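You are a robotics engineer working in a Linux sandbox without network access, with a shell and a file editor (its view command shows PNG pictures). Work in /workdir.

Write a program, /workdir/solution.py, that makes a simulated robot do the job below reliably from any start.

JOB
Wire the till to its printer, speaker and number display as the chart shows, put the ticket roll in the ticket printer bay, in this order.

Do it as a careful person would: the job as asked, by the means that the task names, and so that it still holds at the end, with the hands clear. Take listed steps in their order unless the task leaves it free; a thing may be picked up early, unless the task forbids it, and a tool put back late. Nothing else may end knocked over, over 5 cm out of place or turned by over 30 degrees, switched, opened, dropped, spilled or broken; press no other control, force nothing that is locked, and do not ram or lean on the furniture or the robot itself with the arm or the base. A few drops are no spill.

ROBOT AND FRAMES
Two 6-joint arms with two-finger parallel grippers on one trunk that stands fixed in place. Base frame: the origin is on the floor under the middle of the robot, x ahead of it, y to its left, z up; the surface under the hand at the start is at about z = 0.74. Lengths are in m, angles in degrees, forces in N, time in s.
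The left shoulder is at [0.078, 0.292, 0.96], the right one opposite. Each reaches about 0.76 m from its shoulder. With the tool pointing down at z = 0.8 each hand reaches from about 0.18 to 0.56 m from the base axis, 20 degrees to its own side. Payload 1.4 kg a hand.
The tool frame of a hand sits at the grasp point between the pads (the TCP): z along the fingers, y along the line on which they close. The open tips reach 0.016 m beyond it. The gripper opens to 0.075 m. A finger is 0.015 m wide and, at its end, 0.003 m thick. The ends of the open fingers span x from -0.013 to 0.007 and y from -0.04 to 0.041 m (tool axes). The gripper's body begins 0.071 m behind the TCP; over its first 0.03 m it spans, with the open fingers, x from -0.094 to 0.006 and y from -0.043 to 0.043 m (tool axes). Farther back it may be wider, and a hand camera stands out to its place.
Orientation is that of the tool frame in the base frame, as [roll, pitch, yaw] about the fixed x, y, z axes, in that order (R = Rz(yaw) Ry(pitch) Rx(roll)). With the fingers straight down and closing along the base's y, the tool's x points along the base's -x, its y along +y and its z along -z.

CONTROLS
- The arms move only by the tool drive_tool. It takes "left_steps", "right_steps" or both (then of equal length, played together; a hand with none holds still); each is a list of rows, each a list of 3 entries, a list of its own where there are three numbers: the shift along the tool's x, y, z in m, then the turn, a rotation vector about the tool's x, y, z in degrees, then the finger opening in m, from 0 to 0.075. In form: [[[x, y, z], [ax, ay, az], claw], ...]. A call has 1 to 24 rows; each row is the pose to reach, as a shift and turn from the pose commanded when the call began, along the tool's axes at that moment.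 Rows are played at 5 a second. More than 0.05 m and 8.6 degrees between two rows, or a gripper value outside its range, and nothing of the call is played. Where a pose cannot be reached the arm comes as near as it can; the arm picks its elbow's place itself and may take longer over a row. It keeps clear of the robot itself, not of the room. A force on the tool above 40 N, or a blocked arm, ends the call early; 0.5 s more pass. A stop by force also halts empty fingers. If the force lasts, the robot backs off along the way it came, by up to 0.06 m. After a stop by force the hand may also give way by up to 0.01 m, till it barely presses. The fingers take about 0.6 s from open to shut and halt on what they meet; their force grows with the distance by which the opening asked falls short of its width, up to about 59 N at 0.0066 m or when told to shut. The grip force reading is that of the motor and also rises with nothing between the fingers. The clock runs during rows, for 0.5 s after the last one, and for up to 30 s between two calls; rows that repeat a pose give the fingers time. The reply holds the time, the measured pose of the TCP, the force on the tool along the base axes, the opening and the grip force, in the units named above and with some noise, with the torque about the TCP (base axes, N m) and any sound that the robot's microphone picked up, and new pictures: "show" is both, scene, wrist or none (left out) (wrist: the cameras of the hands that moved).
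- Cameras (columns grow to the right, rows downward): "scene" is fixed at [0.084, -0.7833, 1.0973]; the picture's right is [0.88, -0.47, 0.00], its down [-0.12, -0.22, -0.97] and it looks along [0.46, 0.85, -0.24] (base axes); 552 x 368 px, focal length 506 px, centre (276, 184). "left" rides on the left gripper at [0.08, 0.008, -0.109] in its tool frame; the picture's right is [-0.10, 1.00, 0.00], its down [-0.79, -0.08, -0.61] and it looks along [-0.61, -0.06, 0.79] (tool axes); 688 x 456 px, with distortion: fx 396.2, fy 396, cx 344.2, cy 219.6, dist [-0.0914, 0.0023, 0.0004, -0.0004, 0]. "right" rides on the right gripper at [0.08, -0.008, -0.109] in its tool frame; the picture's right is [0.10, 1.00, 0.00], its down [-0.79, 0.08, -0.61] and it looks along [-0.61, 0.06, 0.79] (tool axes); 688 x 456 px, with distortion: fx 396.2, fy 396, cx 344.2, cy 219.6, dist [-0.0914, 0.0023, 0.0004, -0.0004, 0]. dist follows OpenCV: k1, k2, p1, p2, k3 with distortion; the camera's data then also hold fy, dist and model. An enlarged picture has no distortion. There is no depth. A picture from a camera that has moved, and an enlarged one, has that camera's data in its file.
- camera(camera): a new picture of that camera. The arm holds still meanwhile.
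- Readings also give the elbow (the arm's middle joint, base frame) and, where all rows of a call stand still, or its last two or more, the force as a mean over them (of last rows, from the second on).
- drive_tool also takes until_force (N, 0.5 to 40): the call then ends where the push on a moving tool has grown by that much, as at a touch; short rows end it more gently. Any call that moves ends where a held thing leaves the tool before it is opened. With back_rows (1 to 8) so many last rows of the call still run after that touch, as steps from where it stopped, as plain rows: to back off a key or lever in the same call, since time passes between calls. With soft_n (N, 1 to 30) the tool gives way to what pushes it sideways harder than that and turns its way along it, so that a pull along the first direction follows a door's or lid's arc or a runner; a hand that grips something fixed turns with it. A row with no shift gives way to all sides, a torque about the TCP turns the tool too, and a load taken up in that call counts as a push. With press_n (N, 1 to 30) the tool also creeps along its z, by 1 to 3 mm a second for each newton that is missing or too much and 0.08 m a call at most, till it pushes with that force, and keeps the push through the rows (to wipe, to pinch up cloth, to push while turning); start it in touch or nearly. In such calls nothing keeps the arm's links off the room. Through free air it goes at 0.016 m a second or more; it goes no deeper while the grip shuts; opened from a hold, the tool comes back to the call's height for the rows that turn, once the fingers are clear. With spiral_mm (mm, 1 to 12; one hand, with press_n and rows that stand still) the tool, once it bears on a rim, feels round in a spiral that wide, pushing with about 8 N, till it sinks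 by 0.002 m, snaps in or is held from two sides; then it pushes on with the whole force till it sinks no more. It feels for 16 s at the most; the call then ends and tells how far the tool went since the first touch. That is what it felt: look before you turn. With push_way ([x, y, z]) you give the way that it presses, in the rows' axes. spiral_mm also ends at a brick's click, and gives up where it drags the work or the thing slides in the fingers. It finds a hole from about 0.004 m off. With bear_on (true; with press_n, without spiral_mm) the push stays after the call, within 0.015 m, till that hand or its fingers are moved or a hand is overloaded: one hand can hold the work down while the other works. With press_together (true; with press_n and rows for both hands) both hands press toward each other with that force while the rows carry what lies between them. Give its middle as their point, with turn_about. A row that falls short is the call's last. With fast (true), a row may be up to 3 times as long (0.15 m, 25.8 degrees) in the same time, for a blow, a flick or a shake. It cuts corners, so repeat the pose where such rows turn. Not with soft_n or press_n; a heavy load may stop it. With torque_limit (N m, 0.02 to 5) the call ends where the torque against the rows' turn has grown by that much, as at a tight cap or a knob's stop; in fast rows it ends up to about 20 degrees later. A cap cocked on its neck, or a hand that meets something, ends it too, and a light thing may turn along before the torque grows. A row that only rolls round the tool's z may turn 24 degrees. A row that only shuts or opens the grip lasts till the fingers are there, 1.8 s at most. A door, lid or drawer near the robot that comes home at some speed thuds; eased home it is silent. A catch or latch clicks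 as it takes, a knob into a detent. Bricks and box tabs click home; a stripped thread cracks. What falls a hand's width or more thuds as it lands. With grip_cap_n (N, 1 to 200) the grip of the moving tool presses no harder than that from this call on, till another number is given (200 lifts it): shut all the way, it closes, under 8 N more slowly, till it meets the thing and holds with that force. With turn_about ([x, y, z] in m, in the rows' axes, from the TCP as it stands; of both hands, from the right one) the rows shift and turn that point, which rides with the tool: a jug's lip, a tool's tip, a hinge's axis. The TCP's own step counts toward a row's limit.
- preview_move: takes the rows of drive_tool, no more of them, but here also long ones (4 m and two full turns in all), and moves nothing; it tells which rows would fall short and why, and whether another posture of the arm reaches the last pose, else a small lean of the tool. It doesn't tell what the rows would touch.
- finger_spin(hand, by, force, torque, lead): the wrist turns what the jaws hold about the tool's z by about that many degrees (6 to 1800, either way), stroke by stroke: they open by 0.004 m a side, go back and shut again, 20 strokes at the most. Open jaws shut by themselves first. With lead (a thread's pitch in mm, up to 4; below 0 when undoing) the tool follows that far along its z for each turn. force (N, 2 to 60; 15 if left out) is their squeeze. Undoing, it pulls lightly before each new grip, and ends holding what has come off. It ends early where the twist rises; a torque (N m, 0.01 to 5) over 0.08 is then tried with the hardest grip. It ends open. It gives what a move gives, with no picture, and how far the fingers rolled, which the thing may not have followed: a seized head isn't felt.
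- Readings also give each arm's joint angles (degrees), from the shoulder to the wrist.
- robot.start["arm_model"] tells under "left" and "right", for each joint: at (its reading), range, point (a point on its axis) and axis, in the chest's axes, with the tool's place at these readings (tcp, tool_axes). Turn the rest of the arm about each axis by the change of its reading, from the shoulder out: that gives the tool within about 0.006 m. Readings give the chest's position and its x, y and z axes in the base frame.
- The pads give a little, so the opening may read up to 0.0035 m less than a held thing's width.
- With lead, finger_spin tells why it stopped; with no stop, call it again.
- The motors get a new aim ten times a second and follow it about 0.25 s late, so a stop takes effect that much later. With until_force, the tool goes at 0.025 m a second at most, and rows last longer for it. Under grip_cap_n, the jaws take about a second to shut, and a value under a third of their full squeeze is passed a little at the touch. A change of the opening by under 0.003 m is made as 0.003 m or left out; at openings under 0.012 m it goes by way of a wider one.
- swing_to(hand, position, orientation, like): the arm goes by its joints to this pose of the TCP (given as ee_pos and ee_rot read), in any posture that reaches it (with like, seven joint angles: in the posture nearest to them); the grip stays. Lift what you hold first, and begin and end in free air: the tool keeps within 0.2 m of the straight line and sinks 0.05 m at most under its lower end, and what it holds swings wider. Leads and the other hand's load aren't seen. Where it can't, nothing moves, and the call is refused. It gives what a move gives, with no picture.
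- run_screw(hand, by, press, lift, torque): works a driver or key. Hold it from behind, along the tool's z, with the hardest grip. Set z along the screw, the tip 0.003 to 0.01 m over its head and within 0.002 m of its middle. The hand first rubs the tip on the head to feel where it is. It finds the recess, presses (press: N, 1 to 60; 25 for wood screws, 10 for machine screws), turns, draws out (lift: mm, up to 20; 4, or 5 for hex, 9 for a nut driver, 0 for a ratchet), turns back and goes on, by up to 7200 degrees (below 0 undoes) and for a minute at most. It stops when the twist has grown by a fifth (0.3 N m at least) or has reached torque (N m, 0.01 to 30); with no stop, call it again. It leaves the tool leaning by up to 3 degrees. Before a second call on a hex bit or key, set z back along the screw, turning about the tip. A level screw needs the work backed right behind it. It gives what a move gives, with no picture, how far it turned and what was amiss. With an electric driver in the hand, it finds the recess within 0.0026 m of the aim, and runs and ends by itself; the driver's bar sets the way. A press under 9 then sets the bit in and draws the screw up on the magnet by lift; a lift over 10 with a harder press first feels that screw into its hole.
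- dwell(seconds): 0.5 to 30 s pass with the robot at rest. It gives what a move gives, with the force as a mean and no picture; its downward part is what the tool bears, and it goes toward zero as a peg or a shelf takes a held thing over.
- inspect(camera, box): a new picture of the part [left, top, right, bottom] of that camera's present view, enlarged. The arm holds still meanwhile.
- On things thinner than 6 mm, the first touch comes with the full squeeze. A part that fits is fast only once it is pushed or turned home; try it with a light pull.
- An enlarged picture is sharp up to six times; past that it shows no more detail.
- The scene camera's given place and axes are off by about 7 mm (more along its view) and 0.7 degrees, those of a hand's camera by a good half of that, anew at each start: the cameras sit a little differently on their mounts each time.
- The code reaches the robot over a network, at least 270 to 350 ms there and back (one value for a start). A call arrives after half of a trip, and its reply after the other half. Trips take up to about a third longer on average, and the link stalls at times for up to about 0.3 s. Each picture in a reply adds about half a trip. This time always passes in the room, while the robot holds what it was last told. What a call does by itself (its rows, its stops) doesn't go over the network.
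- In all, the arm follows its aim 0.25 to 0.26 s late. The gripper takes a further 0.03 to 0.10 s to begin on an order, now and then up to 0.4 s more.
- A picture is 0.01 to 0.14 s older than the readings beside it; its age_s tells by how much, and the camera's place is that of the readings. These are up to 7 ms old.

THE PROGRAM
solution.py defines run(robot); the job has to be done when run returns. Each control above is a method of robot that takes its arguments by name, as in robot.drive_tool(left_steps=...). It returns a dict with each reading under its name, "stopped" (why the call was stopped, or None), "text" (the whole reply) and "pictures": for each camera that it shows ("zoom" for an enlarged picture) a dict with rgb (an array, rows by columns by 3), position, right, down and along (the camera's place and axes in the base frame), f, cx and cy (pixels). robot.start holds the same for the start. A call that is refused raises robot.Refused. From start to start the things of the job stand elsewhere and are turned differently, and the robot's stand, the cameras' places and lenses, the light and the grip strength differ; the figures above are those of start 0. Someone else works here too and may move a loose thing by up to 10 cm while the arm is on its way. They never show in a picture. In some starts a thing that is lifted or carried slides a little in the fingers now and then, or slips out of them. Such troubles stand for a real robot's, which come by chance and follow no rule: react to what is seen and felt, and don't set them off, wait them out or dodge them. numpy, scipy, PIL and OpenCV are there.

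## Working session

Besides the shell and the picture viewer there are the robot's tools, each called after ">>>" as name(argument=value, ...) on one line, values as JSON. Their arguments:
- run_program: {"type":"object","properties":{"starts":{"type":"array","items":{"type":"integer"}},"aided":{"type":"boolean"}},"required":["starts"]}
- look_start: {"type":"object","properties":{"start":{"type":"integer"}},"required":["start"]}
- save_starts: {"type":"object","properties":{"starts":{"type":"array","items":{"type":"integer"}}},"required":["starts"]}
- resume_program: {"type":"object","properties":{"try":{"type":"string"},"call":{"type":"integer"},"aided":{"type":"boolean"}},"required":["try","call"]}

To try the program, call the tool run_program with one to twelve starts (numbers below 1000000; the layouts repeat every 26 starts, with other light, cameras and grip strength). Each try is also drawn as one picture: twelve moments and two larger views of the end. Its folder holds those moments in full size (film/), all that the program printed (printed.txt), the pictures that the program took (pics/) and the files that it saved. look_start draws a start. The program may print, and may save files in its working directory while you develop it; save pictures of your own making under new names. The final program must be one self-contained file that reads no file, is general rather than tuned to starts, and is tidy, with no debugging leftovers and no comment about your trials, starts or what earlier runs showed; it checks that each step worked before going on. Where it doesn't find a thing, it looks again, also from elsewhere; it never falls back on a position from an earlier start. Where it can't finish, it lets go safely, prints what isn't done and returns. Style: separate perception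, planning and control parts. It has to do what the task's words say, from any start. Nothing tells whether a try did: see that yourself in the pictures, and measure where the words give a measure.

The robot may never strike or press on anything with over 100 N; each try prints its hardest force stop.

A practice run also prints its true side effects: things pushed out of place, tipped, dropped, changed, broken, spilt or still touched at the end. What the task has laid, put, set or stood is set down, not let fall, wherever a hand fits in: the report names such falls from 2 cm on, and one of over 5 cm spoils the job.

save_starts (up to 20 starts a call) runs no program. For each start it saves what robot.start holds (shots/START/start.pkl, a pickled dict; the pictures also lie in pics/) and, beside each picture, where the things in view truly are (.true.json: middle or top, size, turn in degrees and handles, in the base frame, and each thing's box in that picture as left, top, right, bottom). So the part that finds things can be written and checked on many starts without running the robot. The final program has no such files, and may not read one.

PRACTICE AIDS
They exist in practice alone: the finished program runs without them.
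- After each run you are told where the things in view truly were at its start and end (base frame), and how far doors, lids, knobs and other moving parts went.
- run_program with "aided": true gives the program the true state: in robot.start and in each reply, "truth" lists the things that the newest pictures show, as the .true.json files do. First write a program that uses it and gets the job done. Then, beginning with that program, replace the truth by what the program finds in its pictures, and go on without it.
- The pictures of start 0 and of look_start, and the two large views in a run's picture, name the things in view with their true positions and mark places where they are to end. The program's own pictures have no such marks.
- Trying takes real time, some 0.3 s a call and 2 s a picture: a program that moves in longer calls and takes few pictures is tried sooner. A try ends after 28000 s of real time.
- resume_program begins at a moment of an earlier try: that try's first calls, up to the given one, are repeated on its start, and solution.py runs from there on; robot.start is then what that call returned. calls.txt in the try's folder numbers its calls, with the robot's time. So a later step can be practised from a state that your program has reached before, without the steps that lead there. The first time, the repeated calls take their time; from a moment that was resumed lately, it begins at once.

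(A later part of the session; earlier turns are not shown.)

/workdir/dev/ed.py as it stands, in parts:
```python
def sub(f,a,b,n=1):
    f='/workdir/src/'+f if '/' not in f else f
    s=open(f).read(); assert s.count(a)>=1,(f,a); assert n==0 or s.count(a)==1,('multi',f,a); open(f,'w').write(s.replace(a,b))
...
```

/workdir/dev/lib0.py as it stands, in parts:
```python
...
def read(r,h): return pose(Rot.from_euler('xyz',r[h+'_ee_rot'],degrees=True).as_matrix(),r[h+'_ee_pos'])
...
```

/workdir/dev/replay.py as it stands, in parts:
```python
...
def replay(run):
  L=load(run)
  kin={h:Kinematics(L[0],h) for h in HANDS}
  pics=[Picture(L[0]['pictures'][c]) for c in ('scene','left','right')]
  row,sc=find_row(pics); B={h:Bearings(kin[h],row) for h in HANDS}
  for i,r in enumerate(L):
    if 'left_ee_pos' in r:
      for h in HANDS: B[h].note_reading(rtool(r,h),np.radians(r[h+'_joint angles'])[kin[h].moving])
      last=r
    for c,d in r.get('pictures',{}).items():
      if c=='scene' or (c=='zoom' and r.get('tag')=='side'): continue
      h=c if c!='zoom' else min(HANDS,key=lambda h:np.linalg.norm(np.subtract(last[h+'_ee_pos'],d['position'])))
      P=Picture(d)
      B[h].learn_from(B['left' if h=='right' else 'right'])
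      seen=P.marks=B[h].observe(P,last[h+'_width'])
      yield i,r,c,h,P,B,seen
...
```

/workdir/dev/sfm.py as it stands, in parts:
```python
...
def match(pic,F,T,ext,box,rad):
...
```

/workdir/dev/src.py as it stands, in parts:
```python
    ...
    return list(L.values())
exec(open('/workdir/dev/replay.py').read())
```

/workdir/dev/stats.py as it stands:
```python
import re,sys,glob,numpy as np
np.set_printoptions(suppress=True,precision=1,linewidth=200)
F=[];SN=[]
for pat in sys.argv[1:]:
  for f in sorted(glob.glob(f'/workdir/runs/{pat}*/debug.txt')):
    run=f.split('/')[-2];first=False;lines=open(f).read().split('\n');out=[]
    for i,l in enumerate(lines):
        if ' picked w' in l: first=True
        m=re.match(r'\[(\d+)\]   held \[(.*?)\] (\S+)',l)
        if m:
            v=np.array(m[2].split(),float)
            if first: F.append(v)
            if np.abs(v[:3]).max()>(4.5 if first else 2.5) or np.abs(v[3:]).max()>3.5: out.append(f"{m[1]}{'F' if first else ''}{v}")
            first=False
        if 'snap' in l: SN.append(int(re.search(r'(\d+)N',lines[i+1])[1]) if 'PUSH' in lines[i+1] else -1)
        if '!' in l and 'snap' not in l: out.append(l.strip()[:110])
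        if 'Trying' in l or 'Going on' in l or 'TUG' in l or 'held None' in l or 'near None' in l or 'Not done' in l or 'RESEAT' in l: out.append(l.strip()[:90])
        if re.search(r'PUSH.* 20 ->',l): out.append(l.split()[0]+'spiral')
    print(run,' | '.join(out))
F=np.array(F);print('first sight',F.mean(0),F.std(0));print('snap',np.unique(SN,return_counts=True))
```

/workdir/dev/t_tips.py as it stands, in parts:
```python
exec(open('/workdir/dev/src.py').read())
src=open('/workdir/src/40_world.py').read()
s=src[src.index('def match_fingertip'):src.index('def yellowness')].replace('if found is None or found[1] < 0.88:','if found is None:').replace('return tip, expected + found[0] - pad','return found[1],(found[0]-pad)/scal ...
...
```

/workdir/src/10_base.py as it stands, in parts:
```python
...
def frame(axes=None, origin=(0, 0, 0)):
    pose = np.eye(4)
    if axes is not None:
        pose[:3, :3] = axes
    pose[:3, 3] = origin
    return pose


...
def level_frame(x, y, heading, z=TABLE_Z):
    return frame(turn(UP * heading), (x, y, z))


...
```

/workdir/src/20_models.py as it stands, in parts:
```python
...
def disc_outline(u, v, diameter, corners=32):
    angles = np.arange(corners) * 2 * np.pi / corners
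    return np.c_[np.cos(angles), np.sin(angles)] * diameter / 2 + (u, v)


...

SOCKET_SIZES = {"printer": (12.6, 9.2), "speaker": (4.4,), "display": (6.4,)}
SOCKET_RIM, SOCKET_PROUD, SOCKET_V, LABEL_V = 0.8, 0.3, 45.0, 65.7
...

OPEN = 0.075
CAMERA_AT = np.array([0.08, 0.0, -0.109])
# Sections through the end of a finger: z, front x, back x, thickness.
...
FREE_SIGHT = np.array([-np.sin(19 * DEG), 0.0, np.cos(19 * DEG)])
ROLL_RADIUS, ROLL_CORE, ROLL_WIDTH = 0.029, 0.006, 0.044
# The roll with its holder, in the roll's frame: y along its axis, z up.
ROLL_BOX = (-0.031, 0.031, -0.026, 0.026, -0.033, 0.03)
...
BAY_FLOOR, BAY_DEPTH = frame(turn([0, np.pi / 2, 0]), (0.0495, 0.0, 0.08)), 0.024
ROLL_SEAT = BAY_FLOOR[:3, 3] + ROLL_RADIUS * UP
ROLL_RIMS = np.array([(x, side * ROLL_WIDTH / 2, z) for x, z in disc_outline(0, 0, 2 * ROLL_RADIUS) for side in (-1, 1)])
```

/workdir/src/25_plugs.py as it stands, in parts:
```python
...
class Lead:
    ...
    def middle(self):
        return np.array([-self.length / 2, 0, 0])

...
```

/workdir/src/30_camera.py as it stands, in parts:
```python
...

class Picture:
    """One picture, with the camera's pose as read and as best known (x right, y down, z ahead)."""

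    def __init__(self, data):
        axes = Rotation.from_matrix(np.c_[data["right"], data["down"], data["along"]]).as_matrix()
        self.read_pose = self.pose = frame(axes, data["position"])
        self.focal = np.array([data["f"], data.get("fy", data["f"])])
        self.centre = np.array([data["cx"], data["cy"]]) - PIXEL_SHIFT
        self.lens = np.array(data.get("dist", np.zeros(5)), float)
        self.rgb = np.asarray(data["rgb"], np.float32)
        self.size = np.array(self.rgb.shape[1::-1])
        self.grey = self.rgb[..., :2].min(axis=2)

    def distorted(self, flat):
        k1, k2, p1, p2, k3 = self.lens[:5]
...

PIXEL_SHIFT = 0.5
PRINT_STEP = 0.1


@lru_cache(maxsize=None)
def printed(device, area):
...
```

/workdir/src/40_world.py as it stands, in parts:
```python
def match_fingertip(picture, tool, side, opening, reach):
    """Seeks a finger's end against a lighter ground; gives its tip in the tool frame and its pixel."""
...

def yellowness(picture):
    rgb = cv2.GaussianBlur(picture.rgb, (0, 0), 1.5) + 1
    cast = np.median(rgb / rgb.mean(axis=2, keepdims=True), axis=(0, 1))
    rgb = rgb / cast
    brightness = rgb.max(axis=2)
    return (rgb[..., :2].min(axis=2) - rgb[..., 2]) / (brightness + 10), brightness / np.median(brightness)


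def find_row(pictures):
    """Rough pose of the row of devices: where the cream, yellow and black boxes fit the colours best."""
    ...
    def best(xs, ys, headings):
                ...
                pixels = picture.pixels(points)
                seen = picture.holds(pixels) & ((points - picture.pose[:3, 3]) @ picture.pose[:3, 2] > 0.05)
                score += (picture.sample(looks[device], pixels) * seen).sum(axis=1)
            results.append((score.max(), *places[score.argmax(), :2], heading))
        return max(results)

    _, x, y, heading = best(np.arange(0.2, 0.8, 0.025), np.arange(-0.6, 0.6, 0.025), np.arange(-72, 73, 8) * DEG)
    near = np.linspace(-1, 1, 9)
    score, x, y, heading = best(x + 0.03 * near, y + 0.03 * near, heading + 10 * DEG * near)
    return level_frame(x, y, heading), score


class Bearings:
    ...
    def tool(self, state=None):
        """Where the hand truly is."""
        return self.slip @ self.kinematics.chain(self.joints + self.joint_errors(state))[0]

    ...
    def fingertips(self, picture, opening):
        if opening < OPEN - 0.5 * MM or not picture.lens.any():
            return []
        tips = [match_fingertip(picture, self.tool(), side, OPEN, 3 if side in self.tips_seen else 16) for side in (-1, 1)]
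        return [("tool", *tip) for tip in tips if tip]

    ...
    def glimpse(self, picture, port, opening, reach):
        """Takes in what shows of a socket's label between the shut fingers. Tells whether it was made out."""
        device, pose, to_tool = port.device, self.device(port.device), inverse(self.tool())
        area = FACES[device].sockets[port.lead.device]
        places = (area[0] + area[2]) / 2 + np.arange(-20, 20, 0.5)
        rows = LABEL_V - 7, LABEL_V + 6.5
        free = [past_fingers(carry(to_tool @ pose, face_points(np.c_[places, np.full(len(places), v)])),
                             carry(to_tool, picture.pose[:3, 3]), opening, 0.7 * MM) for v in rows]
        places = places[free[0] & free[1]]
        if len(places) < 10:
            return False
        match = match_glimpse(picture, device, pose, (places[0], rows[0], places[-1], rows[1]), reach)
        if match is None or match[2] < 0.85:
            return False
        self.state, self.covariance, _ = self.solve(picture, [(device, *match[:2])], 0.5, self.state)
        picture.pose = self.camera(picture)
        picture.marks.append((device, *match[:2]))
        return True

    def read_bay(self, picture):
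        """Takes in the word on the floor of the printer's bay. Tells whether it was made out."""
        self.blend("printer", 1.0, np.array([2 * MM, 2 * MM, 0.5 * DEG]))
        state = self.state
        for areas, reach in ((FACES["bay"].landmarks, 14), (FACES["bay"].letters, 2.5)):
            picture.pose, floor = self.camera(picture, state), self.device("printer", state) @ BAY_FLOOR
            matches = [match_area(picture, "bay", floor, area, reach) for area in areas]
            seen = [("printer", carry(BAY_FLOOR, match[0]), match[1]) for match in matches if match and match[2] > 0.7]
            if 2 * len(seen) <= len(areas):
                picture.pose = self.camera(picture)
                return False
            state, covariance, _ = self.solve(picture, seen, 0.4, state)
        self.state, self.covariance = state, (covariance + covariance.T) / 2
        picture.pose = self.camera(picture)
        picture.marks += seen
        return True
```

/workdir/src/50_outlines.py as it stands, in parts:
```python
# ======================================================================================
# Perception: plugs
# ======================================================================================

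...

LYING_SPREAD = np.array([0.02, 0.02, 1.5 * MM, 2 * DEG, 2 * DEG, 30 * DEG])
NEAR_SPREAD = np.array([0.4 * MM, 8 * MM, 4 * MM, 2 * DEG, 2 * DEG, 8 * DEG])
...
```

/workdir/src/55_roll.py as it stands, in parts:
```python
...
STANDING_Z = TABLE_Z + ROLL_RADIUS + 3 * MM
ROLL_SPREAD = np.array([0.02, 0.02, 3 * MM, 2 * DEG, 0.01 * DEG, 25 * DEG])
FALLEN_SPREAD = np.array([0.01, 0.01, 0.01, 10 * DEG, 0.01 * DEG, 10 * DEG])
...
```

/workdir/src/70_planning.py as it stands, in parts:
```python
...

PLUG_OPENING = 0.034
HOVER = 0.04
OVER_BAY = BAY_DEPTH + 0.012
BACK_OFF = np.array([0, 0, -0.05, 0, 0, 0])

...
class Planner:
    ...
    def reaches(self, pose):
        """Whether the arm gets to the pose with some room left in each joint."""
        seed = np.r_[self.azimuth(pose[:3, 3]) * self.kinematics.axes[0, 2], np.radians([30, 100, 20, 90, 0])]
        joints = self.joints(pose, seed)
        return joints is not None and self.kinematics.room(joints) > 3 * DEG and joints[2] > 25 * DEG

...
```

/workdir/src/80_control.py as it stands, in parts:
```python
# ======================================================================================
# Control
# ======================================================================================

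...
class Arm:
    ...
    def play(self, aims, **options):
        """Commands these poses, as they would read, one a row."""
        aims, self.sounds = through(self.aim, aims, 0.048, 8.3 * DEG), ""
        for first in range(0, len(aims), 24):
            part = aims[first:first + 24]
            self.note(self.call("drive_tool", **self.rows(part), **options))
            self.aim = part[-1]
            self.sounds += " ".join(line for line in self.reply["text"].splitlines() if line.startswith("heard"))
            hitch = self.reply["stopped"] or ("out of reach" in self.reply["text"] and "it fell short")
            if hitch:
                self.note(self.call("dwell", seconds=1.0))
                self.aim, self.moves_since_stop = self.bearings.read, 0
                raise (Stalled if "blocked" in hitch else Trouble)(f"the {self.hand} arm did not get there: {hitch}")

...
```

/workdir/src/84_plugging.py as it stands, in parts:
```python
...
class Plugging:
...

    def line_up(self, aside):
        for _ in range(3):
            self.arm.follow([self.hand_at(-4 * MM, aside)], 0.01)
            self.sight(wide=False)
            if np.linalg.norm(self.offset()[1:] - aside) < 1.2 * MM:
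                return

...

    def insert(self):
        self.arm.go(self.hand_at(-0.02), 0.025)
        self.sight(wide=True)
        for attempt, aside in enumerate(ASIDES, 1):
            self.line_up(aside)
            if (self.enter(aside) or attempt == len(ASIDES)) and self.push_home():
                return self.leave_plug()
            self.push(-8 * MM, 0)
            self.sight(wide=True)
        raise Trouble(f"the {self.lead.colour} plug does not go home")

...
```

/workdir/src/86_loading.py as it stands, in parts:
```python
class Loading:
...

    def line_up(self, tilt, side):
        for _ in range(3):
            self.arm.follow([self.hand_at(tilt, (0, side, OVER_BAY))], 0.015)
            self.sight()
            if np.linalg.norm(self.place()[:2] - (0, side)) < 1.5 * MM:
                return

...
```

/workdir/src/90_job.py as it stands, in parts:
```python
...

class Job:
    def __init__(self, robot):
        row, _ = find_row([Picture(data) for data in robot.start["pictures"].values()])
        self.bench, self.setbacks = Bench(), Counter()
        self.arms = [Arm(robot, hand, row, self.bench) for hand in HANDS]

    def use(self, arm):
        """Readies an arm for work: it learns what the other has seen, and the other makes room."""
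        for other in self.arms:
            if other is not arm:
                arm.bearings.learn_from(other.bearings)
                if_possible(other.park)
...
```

```bash
cd /workdir; cat > /tmp/e.py <<'EOF'
exec(open('/workdir/dev/ed.py').read())
BAR='# '+'='*86
def head(t): return f'\n\n{BAR}\n# {t}\n{BAR}\n\n'
sub('20_models.py','''ROLL_RIMS = np.array([(x, side * ROLL_WIDTH / 2, z) for x, z in disc_outline(0, 0, 2 * ROLL_RADIUS) for side in (-1, 1)])''',
'''ROLL_RIMS = np.array([(x, y, z) for x, z in disc_outline(0, 0, 2 * ROLL_RADIUS)
                      for y in (-ROLL_WIDTH / 2, ROLL_WIDTH / 2)])''')
sub('40_world.py','''        tips = [match_fingertip(picture, self.tool(), side, OPEN, 3 if side in self.tips_seen else 16) for side in (-1, 1)]
''','''        reaches = {side: 3 if side in self.tips_seen else 16 for side in (-1, 1)}
        tips = [match_fingertip(picture, self.tool(), side, OPEN, reach) for side, reach in reaches.items()]
''')
sub('40_world.py','        picture.marks.append((device, *match[:2]))\n','')
sub('40_world.py','        picture.marks += seen\n','')
sub('30_camera.py','''class Picture:
    """One picture, with the camera's pose as read and as best known (x right, y down, z ahead)."""
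''','''# The size, in mm, of a pixel of a face that is drawn from its model.
PRINT_STEP = 0.1


class Picture:
    """One picture, the camera's pose as read and as best known (x right, y down, z ahead), and the marks seen."""
''')
sub('30_camera.py','''PIXEL_SHIFT = 0.5
PRINT_STEP = 0.1


''','')
sub('30_camera.py','np.array([data["cx"], data["cy"]]) - PIXEL_SHIFT','np.array([data["cx"], data["cy"]]) - 0.5')
sub('30_camera.py','''        self.grey = self.rgb[..., :2].min(axis=2)
''','''        self.grey = self.rgb[..., :2].min(axis=2)
        self.marks = []
''')
s=open('/workdir/src/40_world.py').read(); open('/workdir/src/40_world.py','w').write(head('Perception: where the devices and the hands truly are')+s.lstrip('\n'))
s=open('/workdir/src/84_plugging.py').read(); open('/workdir/src/84_plugging.py','w').write(head('Control: plugging in')+s.lstrip('\n'))
s=open('/workdir/src/86_loading.py').read(); open('/workdir/src/86_loading.py','w').write(head('Control: loading the roll')+s.lstrip('\n'))
sub('80_control.py','# Control\n','# Control: one arm\n')
sub('50_outlines.py','# Perception: plugs\n','# Perception: outlines, plugs and cables\n')
sub('40_world.py','''def yellowness(picture):
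''','''def yellowness(picture):
    """How yellow each pixel is, with the colour cast taken out, and how bright against the whole picture."""
''')
sub('40_world.py','return level_frame(x, y, heading), score','return level_frame(x, y, heading)')
sub('40_world.py','    score, x, y, heading = best(x + 0.03','    _, x, y, heading = best(x + 0.03')
sub('90_job.py','row, _ = find_row(','row = find_row(')
sub('/workdir/dev/replay.py','row,sc=find_row(pics)','row=find_row(pics)')
sub('90_job.py','''class Job:
''','''class Job:
    """Shares the work out between the arms, checks each step and tries again where it has not worked."""

''')
sub('80_control.py','''            hitch = self.reply["stopped"] or ("out of reach" in self.reply["text"] and "it fell short")
''','''            hitch = self.reply["stopped"] or ("it fell short" if "out of reach" in self.reply["text"] else None)
''')
sub('84_plugging.py','''    def insert(self):
''','''    def insert(self):
        """Brings the held plug to the socket by sight, pushes it home and lets go of it."""
''')
sub('84_plugging.py','''    def line_up(self, aside):
''','''    def line_up(self, aside):
        """Holds the plug's point just before the socket, so far from its middle."""
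''')
sub('86_loading.py','''    def line_up(self, tilt, side):
''','''    def line_up(self, tilt, side):
        """Holds the roll just over the bay, so far to the left of its middle."""
''')
sub('50_outlines.py','''LYING_SPREAD = ''','''# How far a plug may be from the pose in which it is sought: three shifts and three turns.
LYING_SPREAD = ''')
sub('55_roll.py','''ROLL_SPREAD = np.array([0.02''','''# How far the roll may be from the pose in which it is sought: three shifts and three turns.
ROLL_SPREAD = np.array([0.02''')
sub('70_planning.py','''PLUG_OPENING = 0.034
HOVER = 0.04
OVER_BAY = BAY_DEPTH + 0.012
BACK_OFF''','''PLUG_OPENING = 0.034
# Heights at which the hand waits over its grip and the roll over its seat, and the step back from the roll.
HOVER, OVER_BAY = 0.04, BAY_DEPTH + 0.012
BACK_OFF''')
sub('20_models.py','''SOCKET_SIZES = {''','''# In mm: width and height, or diameter, of each socket; its rim; the heights of its middle and of its label.
SOCKET_SIZES = {''')
sub('20_models.py','''OPEN = 0.075
CAMERA_AT''','''# The hand, in the tool frame.
OPEN = 0.075
CAMERA_AT''')
sub('20_models.py','''ROLL_RADIUS, ROLL_CORE''','''
ROLL_RADIUS, ROLL_CORE''')
EOF
python /tmp/e.py; dev/build.sh; python dev/lint.py; dev/build.sh dev/logger.py
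```

```text
2274 solution.py
longish match_area 33
longish find_row 33
undefined set()
2424 solution.py
```

>>> run_program(starts=[65,74,76,77,78,79,80,81,82,83,84,85], aided=true)

```text
start 65: the program ran to its end; ended at 580 s after 389 calls; force stops 0; side effects: none; picture: runs/031_start65/film.png
truly, at the start (base frame, m): blue lead middle [0.299, 0.053, 0.743]; blue plug middle [0.366, -0.056, 0.746], turned -107.0 degrees; blue plug middle [0.415, 0.107, 0.746], turned -107.0 degrees; green lead middle [0.332, -0.249, 0.743]; green plug middle [0.416, -0.192, 0.746], turned -96.0 degrees; green plug middle [0.403, -0.321, 0.746], turned -96.0 degrees; red lead middle [0.292, -0.321, 0.742]; red plug middle [0.412, -0.143, 0.746], turned -87.0 degrees; red plug middle [0.43, -0.487, 0.746], turned -87.0 degrees; ticket roll middle [0.276, 0.21, 0.773], turned -27.0 degrees; ticket printer bay top [0.534, 0.16, 0.82], turned -90.0 degrees; roll holder middle [0.276, 0.209, 0.745], turned -27.0 degrees; cream till middle [0.628, -0.097, 0.808], turned -87.0 degrees
truly, at the end (base frame, m): blue lead middle [0.371, 0.074, 0.767]; blue plug middle [0.451, -0.016, 0.785], turned -87.0 degrees; blue plug middle [0.473, 0.16, 0.785], turned -90.0 degrees; green lead middle [0.389, -0.272, 0.777]; green plug middle [0.461, -0.206, 0.785], turned -87.0 degrees; green plug middle [0.474, -0.33, 0.785], turned -90.0 degrees; red lead middle [0.335, -0.301, 0.757]; red plug middle [0.455, -0.127, 0.785], turned -85.0 degrees; red plug middle [0.472, -0.465, 0.785], turned -90.0 degrees; ticket roll middle [0.534, 0.16, 0.849], turned -90.0 degrees; ticket printer bay top [0.534, 0.16, 0.82], turned -90.0 degrees; roll holder middle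 [0.275, 0.21, 0.745], turned -27.0 degrees
[85] Plugged the blue lead into the printer.
[131] Plugged the blue lead into the till.
[184] Plugged the green lead into the till.
[228] Plugged the green lead into the speaker.
[281] Plugged the red lead into the till.
[323] Plugged the red lead into the display.
[389] The job is done.
[389] real time 904 cpu 48

start 74: the program ran to its end; ended at 265 s after 203 calls; force stops 0; side effects: none; picture: runs/031_start74/film.png
truly, at the start (base frame, m): blue lead middle [0.449, -0.008, 0.743]; blue plug middle [0.507, -0.122, 0.746], turned -111.0 degrees; blue plug middle [0.569, 0.036, 0.746], turned -112.0 degrees; green lead middle [0.329, -0.13, 0.743]; green plug middle [0.424, -0.097, 0.746], turned -110.0 degrees; green plug middle [0.379, -0.218, 0.746], turned -110.0 degrees; red lead middle [0.303, -0.283, 0.743]; red plug middle [0.482, -0.167, 0.746], turned -117.0 degrees; ticket roll middle [0.666, 0.086, 0.773], turned 0.0 degrees; ticket printer bay top [0.703, -0.052, 0.82], turned -135.0 degrees; cream till middle [0.612, -0.343, 0.808], turned -138.0 degrees
truly, at the end (base frame, m): blue lead middle [0.544, -0.019, 0.766]; blue plug middle [0.565, -0.154, 0.785], turned -138.0 degrees; blue plug middle [0.66, -0.009, 0.785], turned -135.0 degrees; green lead middle [0.329, -0.13, 0.743]; green plug middle [0.424, -0.097, 0.746], turned -110.0 degrees; green plug middle [0.379, -0.218, 0.746], turned -110.0 degrees; red lead middle [0.303, -0.283, 0.743]; red plug middle [0.482, -0.167, 0.746], turned -117.0 degrees; red plug middle [0.384, -0.468, 0.746], turned -89.0 degrees; ticket roll middle [0.666, 0.086, 0.773], turned 0.0 degrees; ticket printer bay top [0.703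, -0.052, 0.82], turned -135.0 degrees; cream till middle [0.612, -0.343, 0.808], turned -138.0 degrees
[50] Plugged the blue lead into the printer.
[94] Plugged the blue lead into the till.
[127] Trying again, as the right hand cannot reach the socket of the speaker.
[151] Trying again, as the right hand cannot reach the socket of the speaker.
[175] Trying again, as the right hand cannot reach the socket of the speaker.
[200] Trying again, as the right hand cannot reach the socket of the speaker.
[203] Not done: wiring the till to the speaker, wiring the till to the display, putting the roll in the bay.
[203] real time 419 cpu 27

start 76: the program ran to its end; ended at 577 s after 386 calls; force stops 0; side effects: none; picture: runs/031_start76/film.png
truly, at the start (base frame, m): blue lead middle [0.339, 0.394, 0.743]; blue plug middle [0.443, 0.32, 0.746], turned -84.0 degrees; blue plug middle [0.425, 0.489, 0.746], turned -84.0 degrees; green lead middle [0.368, 0.073, 0.743]; green plug middle [0.436, 0.148, 0.746], turned -82.0 degrees; green plug middle [0.455, 0.02, 0.746], turned -82.0 degrees; red lead middle [0.283, 0.035, 0.742]; red plug middle [0.335, 0.243, 0.746], turned -68.0 degrees; red plug middle [0.467, -0.076, 0.746], turned -67.0 degrees; ticket roll middle [0.478, 0.389, 0.773], turned 151.0 degrees; ticket printer bay top [0.584, 0.46, 0.82], turned -90.0 degrees; roll holder middle [0.478, 0.39, 0.745], turned 151.0 degrees; cream till middle [0.696, 0.2, 0.808], turned -90.0 degrees
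truly, at the end (base frame, m): blue lead middle [0.43, 0.375, 0.767]; blue plug middle [0.524, 0.29, 0.785], turned -90.0 degrees; blue plug middle [0.523, 0.46, 0.785], turned -90.0 degrees; green lead middle [0.447, 0.035, 0.777]; green plug middle [0.524, 0.1, 0.785], turned -90.0 degrees; green plug middle [0.524, -0.03, 0.785], turned -90.0 degrees; red lead middle [0.396, 0.006, 0.757]; red plug middle [0.522, 0.18, 0.785], turned -90.0 degrees; red plug middle [0.522, -0.165, 0.785], turned -90.0 degrees; ticket roll middle [0.584, 0.461, 0.849], turned 90.0 degrees; ticket printer bay top [0.584, 0.46, 0.82], turned -90.0 degrees; roll holder middle [0.478, 0.39, 0.745], turned 151.0 degrees
[55] Plugged the blue lead into the till.
[100] Plugged the blue lead into the printer.
[158] Plugged the green lead into the speaker.
[201] Plugged the green lead into the till.
[268] Plugged the red lead into the display.
[313] Plugged the red lead into the till.
[386] The job is done.
[386] real time 861 cpu 52

start 77: the program ran to its end; ended at 634 s after 437 calls; force stops 0; side effects: none; picture: runs/031_start77/film.png
truly, at the start (base frame, m): blue lead middle [0.295, 0.197, 0.743]; blue plug middle [0.413, 0.131, 0.746], turned -74.0 degrees; blue plug middle [0.365, 0.294, 0.746], turned -74.0 degrees; green lead middle [0.217, 0.062, 0.744]; green plug middle [0.297, 0.124, 0.746], turned -92.0 degrees; green plug middle [0.293, -0.006, 0.746], turned -92.0 degrees; red lead middle [0.25, -0.148, 0.742]; red plug middle [0.336, 0.049, 0.746], turned -77.0 degrees; red plug middle [0.415, -0.287, 0.746], turned -77.0 degrees; ticket roll middle [0.475, 0.546, 0.773], turned 58.0 degrees; ticket printer bay top [0.534, 0.36,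 0.82], turned -90.0 degrees; roll holder middle [0.475, 0.546, 0.745], turned 58.0 degrees
truly, at the end (base frame, m): blue lead middle [0.382, 0.293, 0.766]; blue plug middle [0.478, 0.198, 0.785], turned -96.0 degrees; blue plug middle [0.473, 0.36, 0.785], turned -90.0 degrees; green lead middle [0.391, -0.059, 0.777]; green plug middle [0.459, 0.009, 0.785], turned -96.0 degrees; green plug middle [0.473, -0.13, 0.785], turned -90.0 degrees; red lead middle [0.346, -0.084, 0.757]; red plug middle [0.464, 0.089, 0.785], turned -96.0 degrees; red plug middle [0.471, -0.265, 0.785], turned -90.0 degrees; ticket roll middle [0.536, 0.357, 0.849], turned 89.0 degrees; ticket printer bay top [0.534, 0.36, 0.82], turned -90.0 degrees; roll holder middle [0.475, 0.545, 0.745], turned 58.0 degrees
[47] Plugged the blue lead into the printer.
[91] Plugged the blue lead into the till.
[174] Plugged the green lead into the speaker.
[264] Plugged the green lead into the till.
[319] Plugged the red lead into the till.
[364] Plugged the red lead into the display.
[437] The job is done.
[437] real time 939 cpu 54

start 78: the program ran to its end; ended at 592 s after 413 calls; force stops 0; side effects: none; picture: runs/031_start78/film.png
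truly, at the start (base frame, m): blue lead middle [0.355, 0.242, 0.743]; blue plug middle [0.43, 0.139, 0.746], turned -102.0 degrees; blue plug middle [0.465, 0.305, 0.746], turned -102.0 degrees; green lead middle [0.318, -0.036, 0.744]; green plug middle [0.416, -0.01, 0.746], turned -115.0 degrees; green plug middle [0.361, -0.127, 0.746], turned -114.0 degrees; red lead middle [0.335, -0.114, 0.743]; red plug middle [0.448, 0.067, 0.746], turned -86.0 degrees; red plug middle [0.48, -0.275, 0.746], turned -87.0 degrees; ticket roll middle [0.442, 0.464, 0.773], turned -27.0 degrees; ticket printer bay top [0.584, 0.31, 0.82], turned -90.0 degrees; roll holder middle [0.442, 0.464, 0.745], turned -27.0 degrees; cream till middle [0.686, 0.071, 0.808], turned -85.0 degrees
truly, at the end (base frame, m): blue lead middle [0.422, 0.226, 0.767]; blue plug middle [0.506, 0.144, 0.785], turned -85.0 degrees; blue plug middle [0.523, 0.31, 0.785], turned -90.0 degrees; green lead middle [0.448, -0.113, 0.772]; green plug middle [0.525, -0.045, 0.785], turned -85.0 degrees; green plug middle [0.524, -0.18, 0.785], turned -90.0 degrees; red lead middle [0.412, -0.177, 0.761]; red plug middle [0.515, 0.034, 0.785], turned -85.0 degrees; red plug middle [0.522, -0.315, 0.785], turned -90.0 degrees; ticket roll middle [0.589, 0.31, 0.849], turned -90.0 degrees; ticket printer bay top [0.584, 0.31, 0.82], turned -90.0 degrees; roll holder middle [0.444, 0.472, 0.745], turned -28.0 degrees
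[47] Plugged the blue lead into the printer.
[93] Plugged the blue lead into the till.
[148] Plugged the green lead into the speaker.
[194] Plugged the green lead into the till.
[247] Plugged the red lead into the display.
[291] Plugged the red lead into the till.
[316] Trying again, as the left arm did not get there: stopped in row 5 (left hand): the held thing left the tool; the commanded pose is now the measured one.
[337] Trying again, as the left arm did not get there: stopped in row 8 (left hand): the held thing left the tool; the commanded pose is now the measured one.
[413] The job is done.
[413] real time 953 cpu 55

start 79: the program ran to its end; ended at 559 s after 381 calls; force stops 0; side effects: none; picture: runs/031_start79/film.png
truly, at the start (base frame, m): blue lead middle [0.395, 0.258, 0.743]; blue plug middle [0.465, 0.151, 0.746], turned -105.0 degrees; blue plug middle [0.509, 0.316, 0.746], turned -105.0 degrees; green lead middle [0.353, -0.106, 0.743]; green plug middle [0.425, -0.034, 0.746], turned -85.0 degrees; green plug middle [0.437, -0.163, 0.746], turned -85.0 degrees; red lead middle [0.213, -0.141, 0.72]; red plug middle [0.344, 0.022, 0.746], turned -94.0 degrees; red plug middle [0.322, -0.321, 0.747], turned -93.0 degrees; ticket roll middle [0.495, 0.435, 0.773], turned 15.0 degrees; ticket printer bay top [0.584, 0.21, 0.82], turned -90.0 degrees; roll holder middle [0.495, 0.435, 0.745], turned 15.0 degrees
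truly, at the end (base frame, m): blue lead middle [0.42, 0.122, 0.768]; blue plug middle [0.499, 0.032, 0.785], turned -85.0 degrees; blue plug middle [0.523, 0.21, 0.785], turned -90.0 degrees; green lead middle [0.441, -0.222, 0.777]; green plug middle [0.515, -0.157, 0.785], turned -85.0 degrees; green plug middle [0.523, -0.28, 0.785], turned -90.0 degrees; red lead middle [0.386, -0.254, 0.757]; red plug middle [0.506, -0.077, 0.785], turned -85.0 degrees; red plug middle [0.522, -0.415, 0.785], turned -90.0 degrees; ticket roll middle [0.584, 0.211, 0.849], turned -91.0 degrees; ticket printer bay top [0.584, 0.21, 0.82], turned -90.0 degrees; roll holder middle [0.494, 0.435, 0.745], turned 15.0 degrees
[48] Plugged the blue lead into the till.
[91] Plugged the blue lead into the printer.
[150] Plugged the green lead into the speaker.
[199] Plugged the green lead into the till.
[271] Plugged the red lead into the display.
[313] Plugged the red lead into the till.
[381] The job is done.
[381] real time 847 cpu 47

start 80: the program ran to its end; ended at 530 s after 370 calls; force stops 0; side effects: none; picture: runs/031_start80/film.png
truly, at the start (base frame, m): blue lead middle [0.3, 0.289, 0.743]; blue plug middle [0.378, 0.188, 0.746], turned -100.0 degrees; blue plug middle [0.409, 0.355, 0.746], turned -101.0 degrees; green lead middle [0.334, -0.162, 0.743]; green plug middle [0.372, -0.068, 0.746], turned -62.0 degrees; green plug middle [0.433, -0.183, 0.746], turned -62.0 degrees; red lead middle [0.28, -0.154, 0.742]; red plug middle [0.399, 0.025, 0.746], turned -87.0 degrees; red plug middle [0.417, -0.32, 0.746], turned -87.0 degrees; ticket roll middle [0.448, 0.442, 0.773], turned 132.0 degrees; ticket printer bay top [0.534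, 0.31, 0.82], turned -90.0 degrees; roll holder middle [0.449, 0.442, 0.745], turned 132.0 degrees; cream till middle [0.642, 0.038, 0.808], turned -96.0 degrees
truly, at the end (base frame, m): blue lead middle [0.383, 0.23, 0.766]; blue plug middle [0.48, 0.146, 0.785], turned -96.0 degrees; blue plug middle [0.474, 0.31, 0.785], turned -90.0 degrees; green lead middle [0.392, -0.111, 0.777]; green plug middle [0.46, -0.043, 0.785], turned -96.0 degrees; green plug middle [0.474, -0.18, 0.785], turned -90.0 degrees; red lead middle [0.347, -0.134, 0.756]; red plug middle [0.467, 0.037, 0.785], turned -96.0 degrees; red plug middle [0.471, -0.315, 0.785], turned -90.0 degrees; ticket roll middle [0.535, 0.311, 0.849], turned 90.0 degrees; ticket printer bay top [0.534, 0.31, 0.82], turned -90.0 degrees; roll holder middle [0.448, 0.443, 0.745], turned 132.0 degrees
[48] Plugged the blue lead into the till.
[94] Plugged the blue lead into the printer.
[147] Plugged the green lead into the till.
[192] Plugged the green lead into the speaker.
[250] Plugged the red lead into the till.
[295] Plugged the red lead into the display.
[370] The job is done.
[370] real time 838 cpu 50

start 81: the program ran to its end; ended at 556 s after 387 calls; force stops 0; side effects: none; picture: runs/031_start81/film.png
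truly, at the start (base frame, m): blue lead middle [0.308, -0.029, 0.743]; blue plug middle [0.394, -0.124, 0.746], turned -96.0 degrees; blue plug middle [0.412, 0.045, 0.746], turned -96.0 degrees; green lead middle [0.314, -0.271, 0.743]; green plug middle [0.351, -0.176, 0.746], turned -61.0 degrees; green plug middle [0.412, -0.293, 0.746], turned -62.0 degrees; red lead middle [0.265, -0.351, 0.742]; red plug middle [0.423, -0.205, 0.746], turned -97.0 degrees; red plug middle [0.36, -0.543, 0.746], turned -100.0 degrees; ticket roll middle [0.332, 0.216, 0.773], turned -68.0 degrees; ticket printer bay top [0.534, 0.06, 0.82], turned -90.0 degrees; roll holder middle [0.331, 0.216, 0.745], turned -68.0 degrees; cream till middle [0.647, -0.198, 0.808], turned -92.0 degrees
truly, at the end (base frame, m): blue lead middle [0.381, -0.02, 0.766]; blue plug middle [0.477, -0.102, 0.785], turned -92.0 degrees; blue plug middle [0.474, 0.06, 0.785], turned -90.0 degrees; green lead middle [0.395, -0.36, 0.777]; green plug middle [0.47, -0.292, 0.785], turned -92.0 degrees; green plug middle [0.473, -0.43, 0.785], turned -91.0 degrees; red lead middle [0.348, -0.385, 0.757]; red plug middle [0.472, -0.212, 0.785], turned -92.0 degrees; red plug middle [0.472, -0.565, 0.785], turned -90.0 degrees; ticket roll middle [0.533, 0.06, 0.849], turned -90.0 degrees; ticket printer bay top [0.534, 0.06, 0.82], turned -90.0 degrees; roll holder middle [0.331, 0.217, 0.745], turned -68.0 degrees; cream till middle [0.647, -0.198, 0.808], turned -92.0 degrees
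[55] Plugged the blue lead into the printer.
[126] Plugged the blue lead into the till.
[184] Plugged the green lead into the speaker.
[226] Plugged the green lead into the till.
[278] Plugged the red lead into the till.
[321] Plugged the red lead into the display.
[387] The job is done.
[387] real time 881 cpu 48

start 82: the program ran to its end; ended at 539 s after 367 calls; force stops 0; side effects: none; picture: runs/031_start82/film.png
truly, at the start (base frame, m): blue lead middle [0.331, 0.229, 0.743]; blue plug middle [0.417, 0.134, 0.746], turned -96.0 degrees; blue plug middle [0.436, 0.303, 0.746], turned -96.0 degrees; green lead middle [0.338, -0.155, 0.743]; green plug middle [0.399, -0.074, 0.746], turned -77.0 degrees; green plug middle [0.428, -0.201, 0.746], turned -77.0 degrees; red lead middle [0.294, -0.169, 0.742]; red plug middle [0.43, -0.002, 0.746], turned -93.0 degrees; red plug middle [0.415, -0.347, 0.746], turned -93.0 degrees; ticket roll middle [0.441, 0.448, 0.773], turned -103.0 degrees; ticket printer bay top [0.534, 0.26, 0.82], turned -90.0 degrees; roll holder middle [0.441, 0.448, 0.745], turned -103.0 degrees
truly, at the end (base frame, m): blue lead middle [0.396, 0.17, 0.767]; blue plug middle [0.503, 0.085, 0.785], turned -94.0 degrees; blue plug middle [0.473, 0.26, 0.785], turned -90.0 degrees; green lead middle [0.405, -0.162, 0.777]; green plug middle [0.49, -0.105, 0.785], turned -94.0 degrees; green plug middle [0.473, -0.23, 0.785], turned -90.0 degrees; red lead middle [0.357, -0.19, 0.757]; red plug middle [0.494, -0.025, 0.785], turned -94.0 degrees; red plug middle [0.472, -0.365, 0.785], turned -90.0 degrees; ticket roll middle [0.535, 0.261, 0.849], turned -90.0 degrees; ticket printer bay top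 [0.534, 0.26, 0.82], turned -90.0 degrees; roll holder middle [0.441, 0.448, 0.745], turned -103.0 degrees
[48] Plugged the blue lead into the till.
[93] Plugged the blue lead into the printer.
[150] Plugged the green lead into the speaker.
[198] Plugged the green lead into the till.
[252] Plugged the red lead into the display.
[294] Plugged the red lead into the till.
[367] The job is done.
[367] real time 812 cpu 48

start 83: the program ran to its end; ended at 545 s after 379 calls; force stops 0; side effects: none; picture: runs/031_start83/film.png
truly, at the start (base frame, m): blue lead middle [0.363, 0.193, 0.743]; blue plug middle [0.484, 0.153, 0.746], turned -66.0 degrees; blue plug middle [0.416, 0.309, 0.746], turned -66.0 degrees; green lead middle [0.363, 0.006, 0.743]; green plug middle [0.458, 0.041, 0.746], turned -110.0 degrees; green plug middle [0.415, -0.081, 0.746], turned -110.0 degrees; red lead middle [0.229, -0.079, 0.731]; red plug middle [0.341, 0.103, 0.746], turned -86.0 degrees; red plug middle [0.366, -0.241, 0.746], turned -86.0 degrees; ticket roll middle [0.437, 0.485, 0.773], turned 52.0 degrees; ticket printer bay top [0.584, 0.36, 0.82], turned -90.0 degrees; roll holder middle [0.437, 0.485, 0.745], turned 52.0 degrees
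truly, at the end (base frame, m): blue lead middle [0.432, 0.27, 0.767]; blue plug middle [0.525, 0.188, 0.785], turned -85.0 degrees; blue plug middle [0.523, 0.36, 0.785], turned -90.0 degrees; green lead middle [0.456, -0.065, 0.777]; green plug middle [0.523, -0.13, 0.785], turned -90.0 degrees; red lead middle [0.401, -0.098, 0.757]; red plug middle [0.534, 0.078, 0.785], turned -84.0 degrees; red plug middle [0.522, -0.265, 0.785], turned -90.0 degrees; ticket roll middle [0.585, 0.361, 0.849], turned 90.0 degrees; ticket printer bay top [0.584, 0.36, 0.82], turned -90.0 degrees; roll holder middle [0.438, 0.485, 0.745], turned 52.0 degrees
[51] Plugged the blue lead into the printer.
[96] Plugged the blue lead into the till.
[151] Plugged the green lead into the speaker.
[195] Plugged the green lead into the till.
[258] Plugged the red lead into the display.
[306] Plugged the red lead into the till.
[379] The job is done.
[379] real time 826 cpu 50

start 84: the program ran to its end; ended at 612 s after 444 calls; force stops 0; side effects: none; picture: runs/031_start84/film.png
truly, at the start (base frame, m): blue lead middle [0.358, 0.087, 0.743]; blue plug middle [0.419, -0.025, 0.746], turned -110.0 degrees; blue plug middle [0.476, 0.135, 0.746], turned -110.0 degrees; green lead middle [0.336, -0.154, 0.743]; green plug middle [0.436, -0.137, 0.746], turned -121.0 degrees; green plug middle [0.369, -0.249, 0.746], turned -121.0 degrees; red lead middle [0.302, -0.231, 0.742]; red plug middle [0.452, -0.078, 0.746], turned -98.0 degrees; red plug middle [0.406, -0.42, 0.746], turned -98.0 degrees; ticket roll middle [0.489, 0.343, 0.773], turned 85.0 degrees; ticket printer bay top [0.584, 0.21, 0.82], turned -90.0 degrees; roll holder middle [0.49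, 0.343, 0.745], turned 85.0 degrees; cream till middle [0.674, -0.049, 0.808], turned -88.0 degrees
truly, at the end (base frame, m): blue lead middle [0.419, 0.125, 0.767]; blue plug middle [0.499, 0.035, 0.785], turned -88.0 degrees; blue plug middle [0.524, 0.21, 0.785], turned -90.0 degrees; green lead middle [0.437, -0.221, 0.777]; green plug middle [0.505, -0.155, 0.785], turned -88.0 degrees; green plug middle [0.523, -0.28, 0.785], turned -90.0 degrees; red lead middle [0.384, -0.246, 0.757]; red plug middle [0.5, -0.075, 0.785], turned -89.0 degrees; red plug middle [0.521, -0.415, 0.785], turned -90.0 degrees; ticket roll middle [0.587, 0.211, 0.849], turned 90.0 degrees; ticket printer bay top [0.584, 0.21, 0.82], turned -90.0 degrees; roll holder middle [0.49, 0.344, 0.745], turned 85.0 degrees
[49] Plugged the blue lead into the printer.
[105] Plugged the blue lead into the till.
[237] Plugged the green lead into the till.
[284] Plugged the green lead into the speaker.
[334] Plugged the red lead into the till.
[378] Plugged the red lead into the display.
[444] The job is done.
[444] real time 974 cpu 54

start 85: the program ran to its end; ended at 499 s after 351 calls; force stops 0; side effects: none; picture: runs/031_start85/film.png
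truly, at the start (base frame, m): blue lead middle [0.285, 0.135, 0.743]; blue plug middle [0.355, 0.028, 0.746], turned -105.0 degrees; blue plug middle [0.399, 0.192, 0.746], turned -105.0 degrees; green lead middle [0.275, -0.25, 0.743]; green plug middle [0.325, -0.162, 0.746], turned -70.0 degrees; green plug middle [0.37, -0.284, 0.746], turned -70.0 degrees; red lead middle [0.281, -0.271, 0.742]; red plug middle [0.418, -0.106, 0.746], turned -93.0 degrees; red plug middle [0.4, -0.45, 0.746], turned -93.0 degrees; ticket roll middle [0.501, 0.416, 0.773], turned 102.0 degrees; ticket printer bay top [0.534, 0.16, 0.82], turned -90.0 degrees; roll holder middle [0.502, 0.416, 0.745], turned 102.0 degrees; cream till middle [0.643, -0.121, 0.808], turned -97.0 degrees
truly, at the end (base frame, m): blue lead middle [0.385, 0.077, 0.767]; blue plug middle [0.483, -0.011, 0.785], turned -97.0 degrees; blue plug middle [0.473, 0.16, 0.785], turned -90.0 degrees; green lead middle [0.39, -0.263, 0.777]; green plug middle [0.459, -0.199, 0.785], turned -97.0 degrees; green plug middle [0.473, -0.33, 0.785], turned -90.0 degrees; red lead middle [0.346, -0.286, 0.757]; red plug middle [0.467, -0.12, 0.785], turned -97.0 degrees; red plug middle [0.472, -0.465, 0.785], turned -90.0 degrees; ticket roll middle [0.535, 0.16, 0.849], turned 90.0 degrees; ticket printer bay top [0.534, 0.16, 0.82], turned -90.0 degrees; roll holder middle [0.502, 0.416, 0.745], turned 102.0 degrees
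[48] Plugged the blue lead into the till.
[93] Plugged the blue lead into the printer.
[144] Plugged the green lead into the speaker.
[190] Plugged the green lead into the till.
[243] Plugged the red lead into the till.
[288] Plugged the red lead into the display.
[351] The job is done.
[351] real time 835 cpu 44
```

```bash
cd /workdir; cp -r src keep/src_031; python dev/stats.py 031 | cut -c1-400; for f in $(grep -l "held thing left" runs/0[23]*/debug.txt); do echo == $f; grep -B4 -A12 "held thing left the tool; the commanded pose is now the measured one$" $f | grep -v "^--" | grep "ROLL PICK\|roll_on_table (\|roll_on_printer (\| ! " | cut -c1-170; done
```

```text
031_start65 [42] TUG at (378,131,743.0,h-15) (374,132,757.2,h165) tilt 15 | [209]   near None 0.80 true [0.404, -0.322, 0.746] -92.0 90
031_start74 [127] >>> Trying again, as the right hand cannot reach the socket of the speaker. | [151] >>> Trying again, as the right hand cannot reach the socket of the speaker. | [175] >>> Trying again, as the right hand cannot reach the socket of the speaker. | [200] >>> Trying again, as the right hand cannot reach the socket of the speaker. | [203] >>> Not done: wiring the till to the speaker, 
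031_start76 
031_start77 [200]   near None 0.52 true [0.303, 0.066, 0.747] -11.0 86
031_start78 [315]    ! [] stopped in row 5 (left hand): the held thing left the tool; the commanded pose is now the measur | [316] >>> Trying again, as the left arm did not get there: stopped in row 5 (left hand): t | [336]    ! [] stopped in row 8 (left hand): the held thing left the tool; the commanded pose is now the measur | [337] >>> Trying again, as the left arm did not get there: stopped in
031_start79 
031_start80 
031_start81 88F[ 8.1  0.8 -0.6  0.3 -1.1  0.4] | 105[-3.2 -0.5  0.3 -0.   1.  -0.5] | 113[ 4.2  0.7 -0.4  0.  -1.2  0.5] | 115[-3.4 -0.9 -0.1  0.   0.9 -0.2]
031_start82 
031_start83 
031_start84 [118] RESEAT the blue lead into the printer 0.0028352797350245096 | [134]    ! [] stopped in row 5 (left hand): the arm was blocked; the commanded pose is now the measured one
031_start85 
first sight [ 0.3  0.1  0.4 -0.2 -0.1 -0. ] [1.6 0.2 0.8 0.4 0.5 0.4]
snap (array([ 9, 12, 15, 18, 21, 24]), array([ 2, 18, 26, 20,  1,  1]))
== runs/020_start1/debug.txt
[185]    ! [] stopped in row 7 (left hand): the held thing left the tool; the commanded pose is now the measured one
[192] ROLL PICK (475,364,770.9,h66) side tilt 20
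== runs/023_start5/debug.txt
[51]    ! [] stopped in row 5 (left hand): the held thing left the tool; the commanded pose is now the measured one
[57]   roll_on_printer ('(542,349,863.9,h-106)', 'lean 90', array([-30. ,   0.2,  14.9])) [36. 31. 92. 92. 92. 92. 92. 92. 92. 92. 92. 92. 36. 31. 92. 92. 92. 92. 92. 92.
[58] ROLL PICK (542,349,863.9,h-106) lean 90 girth tilt 10
== runs/025_start20/debug.txt
[366]    ! [] stopped in row 6 (left hand): the held thing left the tool; the commanded pose is now the measured one
[372]   roll_on_table ('(467,416,768.2,h43)', 'lean 0', array([-83.3, 158.7, -80.8])) [89. 89. 31. 25.] [([0.456, 0.416, 0.769], 133.0, 8)]
[373] ROLL PICK (467,416,768.2,h43) lean 0 side tilt 20
== runs/025_start21/debug.txt
[332]    ! [] stopped in row 18 (left hand): the held thing left the tool; the commanded pose is now the measured one
== runs/030_start70/debug.txt
[308]    ! [] stopped in row 6 (left hand): the held thing left the tool; the commanded pose is now the measured one
[317]   roll_on_table ('(555,399,767.6,h135)', 'lean 0', array([-28.4, 201. , -81.4])) [100. 100.  28.] [([0.558, 0.41, 0.769], 47.0, 31)]
[318] ROLL PICK (555,399,767.6,h135) lean 0 side tilt 20
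== runs/030_start75/debug.txt
[341]    ! [] stopped in row 11 (left hand): the held thing left the tool; the commanded pose is now the measured one
[350]   roll_on_table ('(465,278,768.4,h13)', 'lean 0', array([-107.4,  164.6,  -80.6])) [100. 100. 100.] [([0.477, 0.275, 0.769], -77.0, 21)]
[351] ROLL PICK (465,278,768.4,h13) lean 0 side tilt 20
== runs/031_start78/debug.txt
[315]    ! [] stopped in row 5 (left hand): the held thing left the tool; the commanded pose is now the measured one
[324]   roll_on_table ('(464,450,773.4,h51)', 'lean 0', array([-111.6,  140.5,  -75.6])) [43. 77. 77. 25.] [([0.475, 0.45, 0.771], -39.0, 11)]
[325] ROLL PICK (464,450,773.4,h51) lean 0 side tilt 20
[336]    ! [] stopped in row 8 (left hand): the held thing left the tool; the commanded pose is now the measured one
[342]   roll_on_table ('(550,410,770.7,h22)', 'lean 0', array([-25.6, 101.1, -78.3])) [66. 51. 22. 22.] [([0.561, 0.409, 0.769], -68.0, 24)]
[343] ROLL PICK (550,410,770.7,h22) lean 0 girth tilt 35
[361]   roll_on_table ('(428,370,769.7,h11)', 'lean 0', array([-146.8,   60.2,  -79.3])) [100. 100. 100.] [([0.439, 0.371, 0.769], -79.0, 23)]
```

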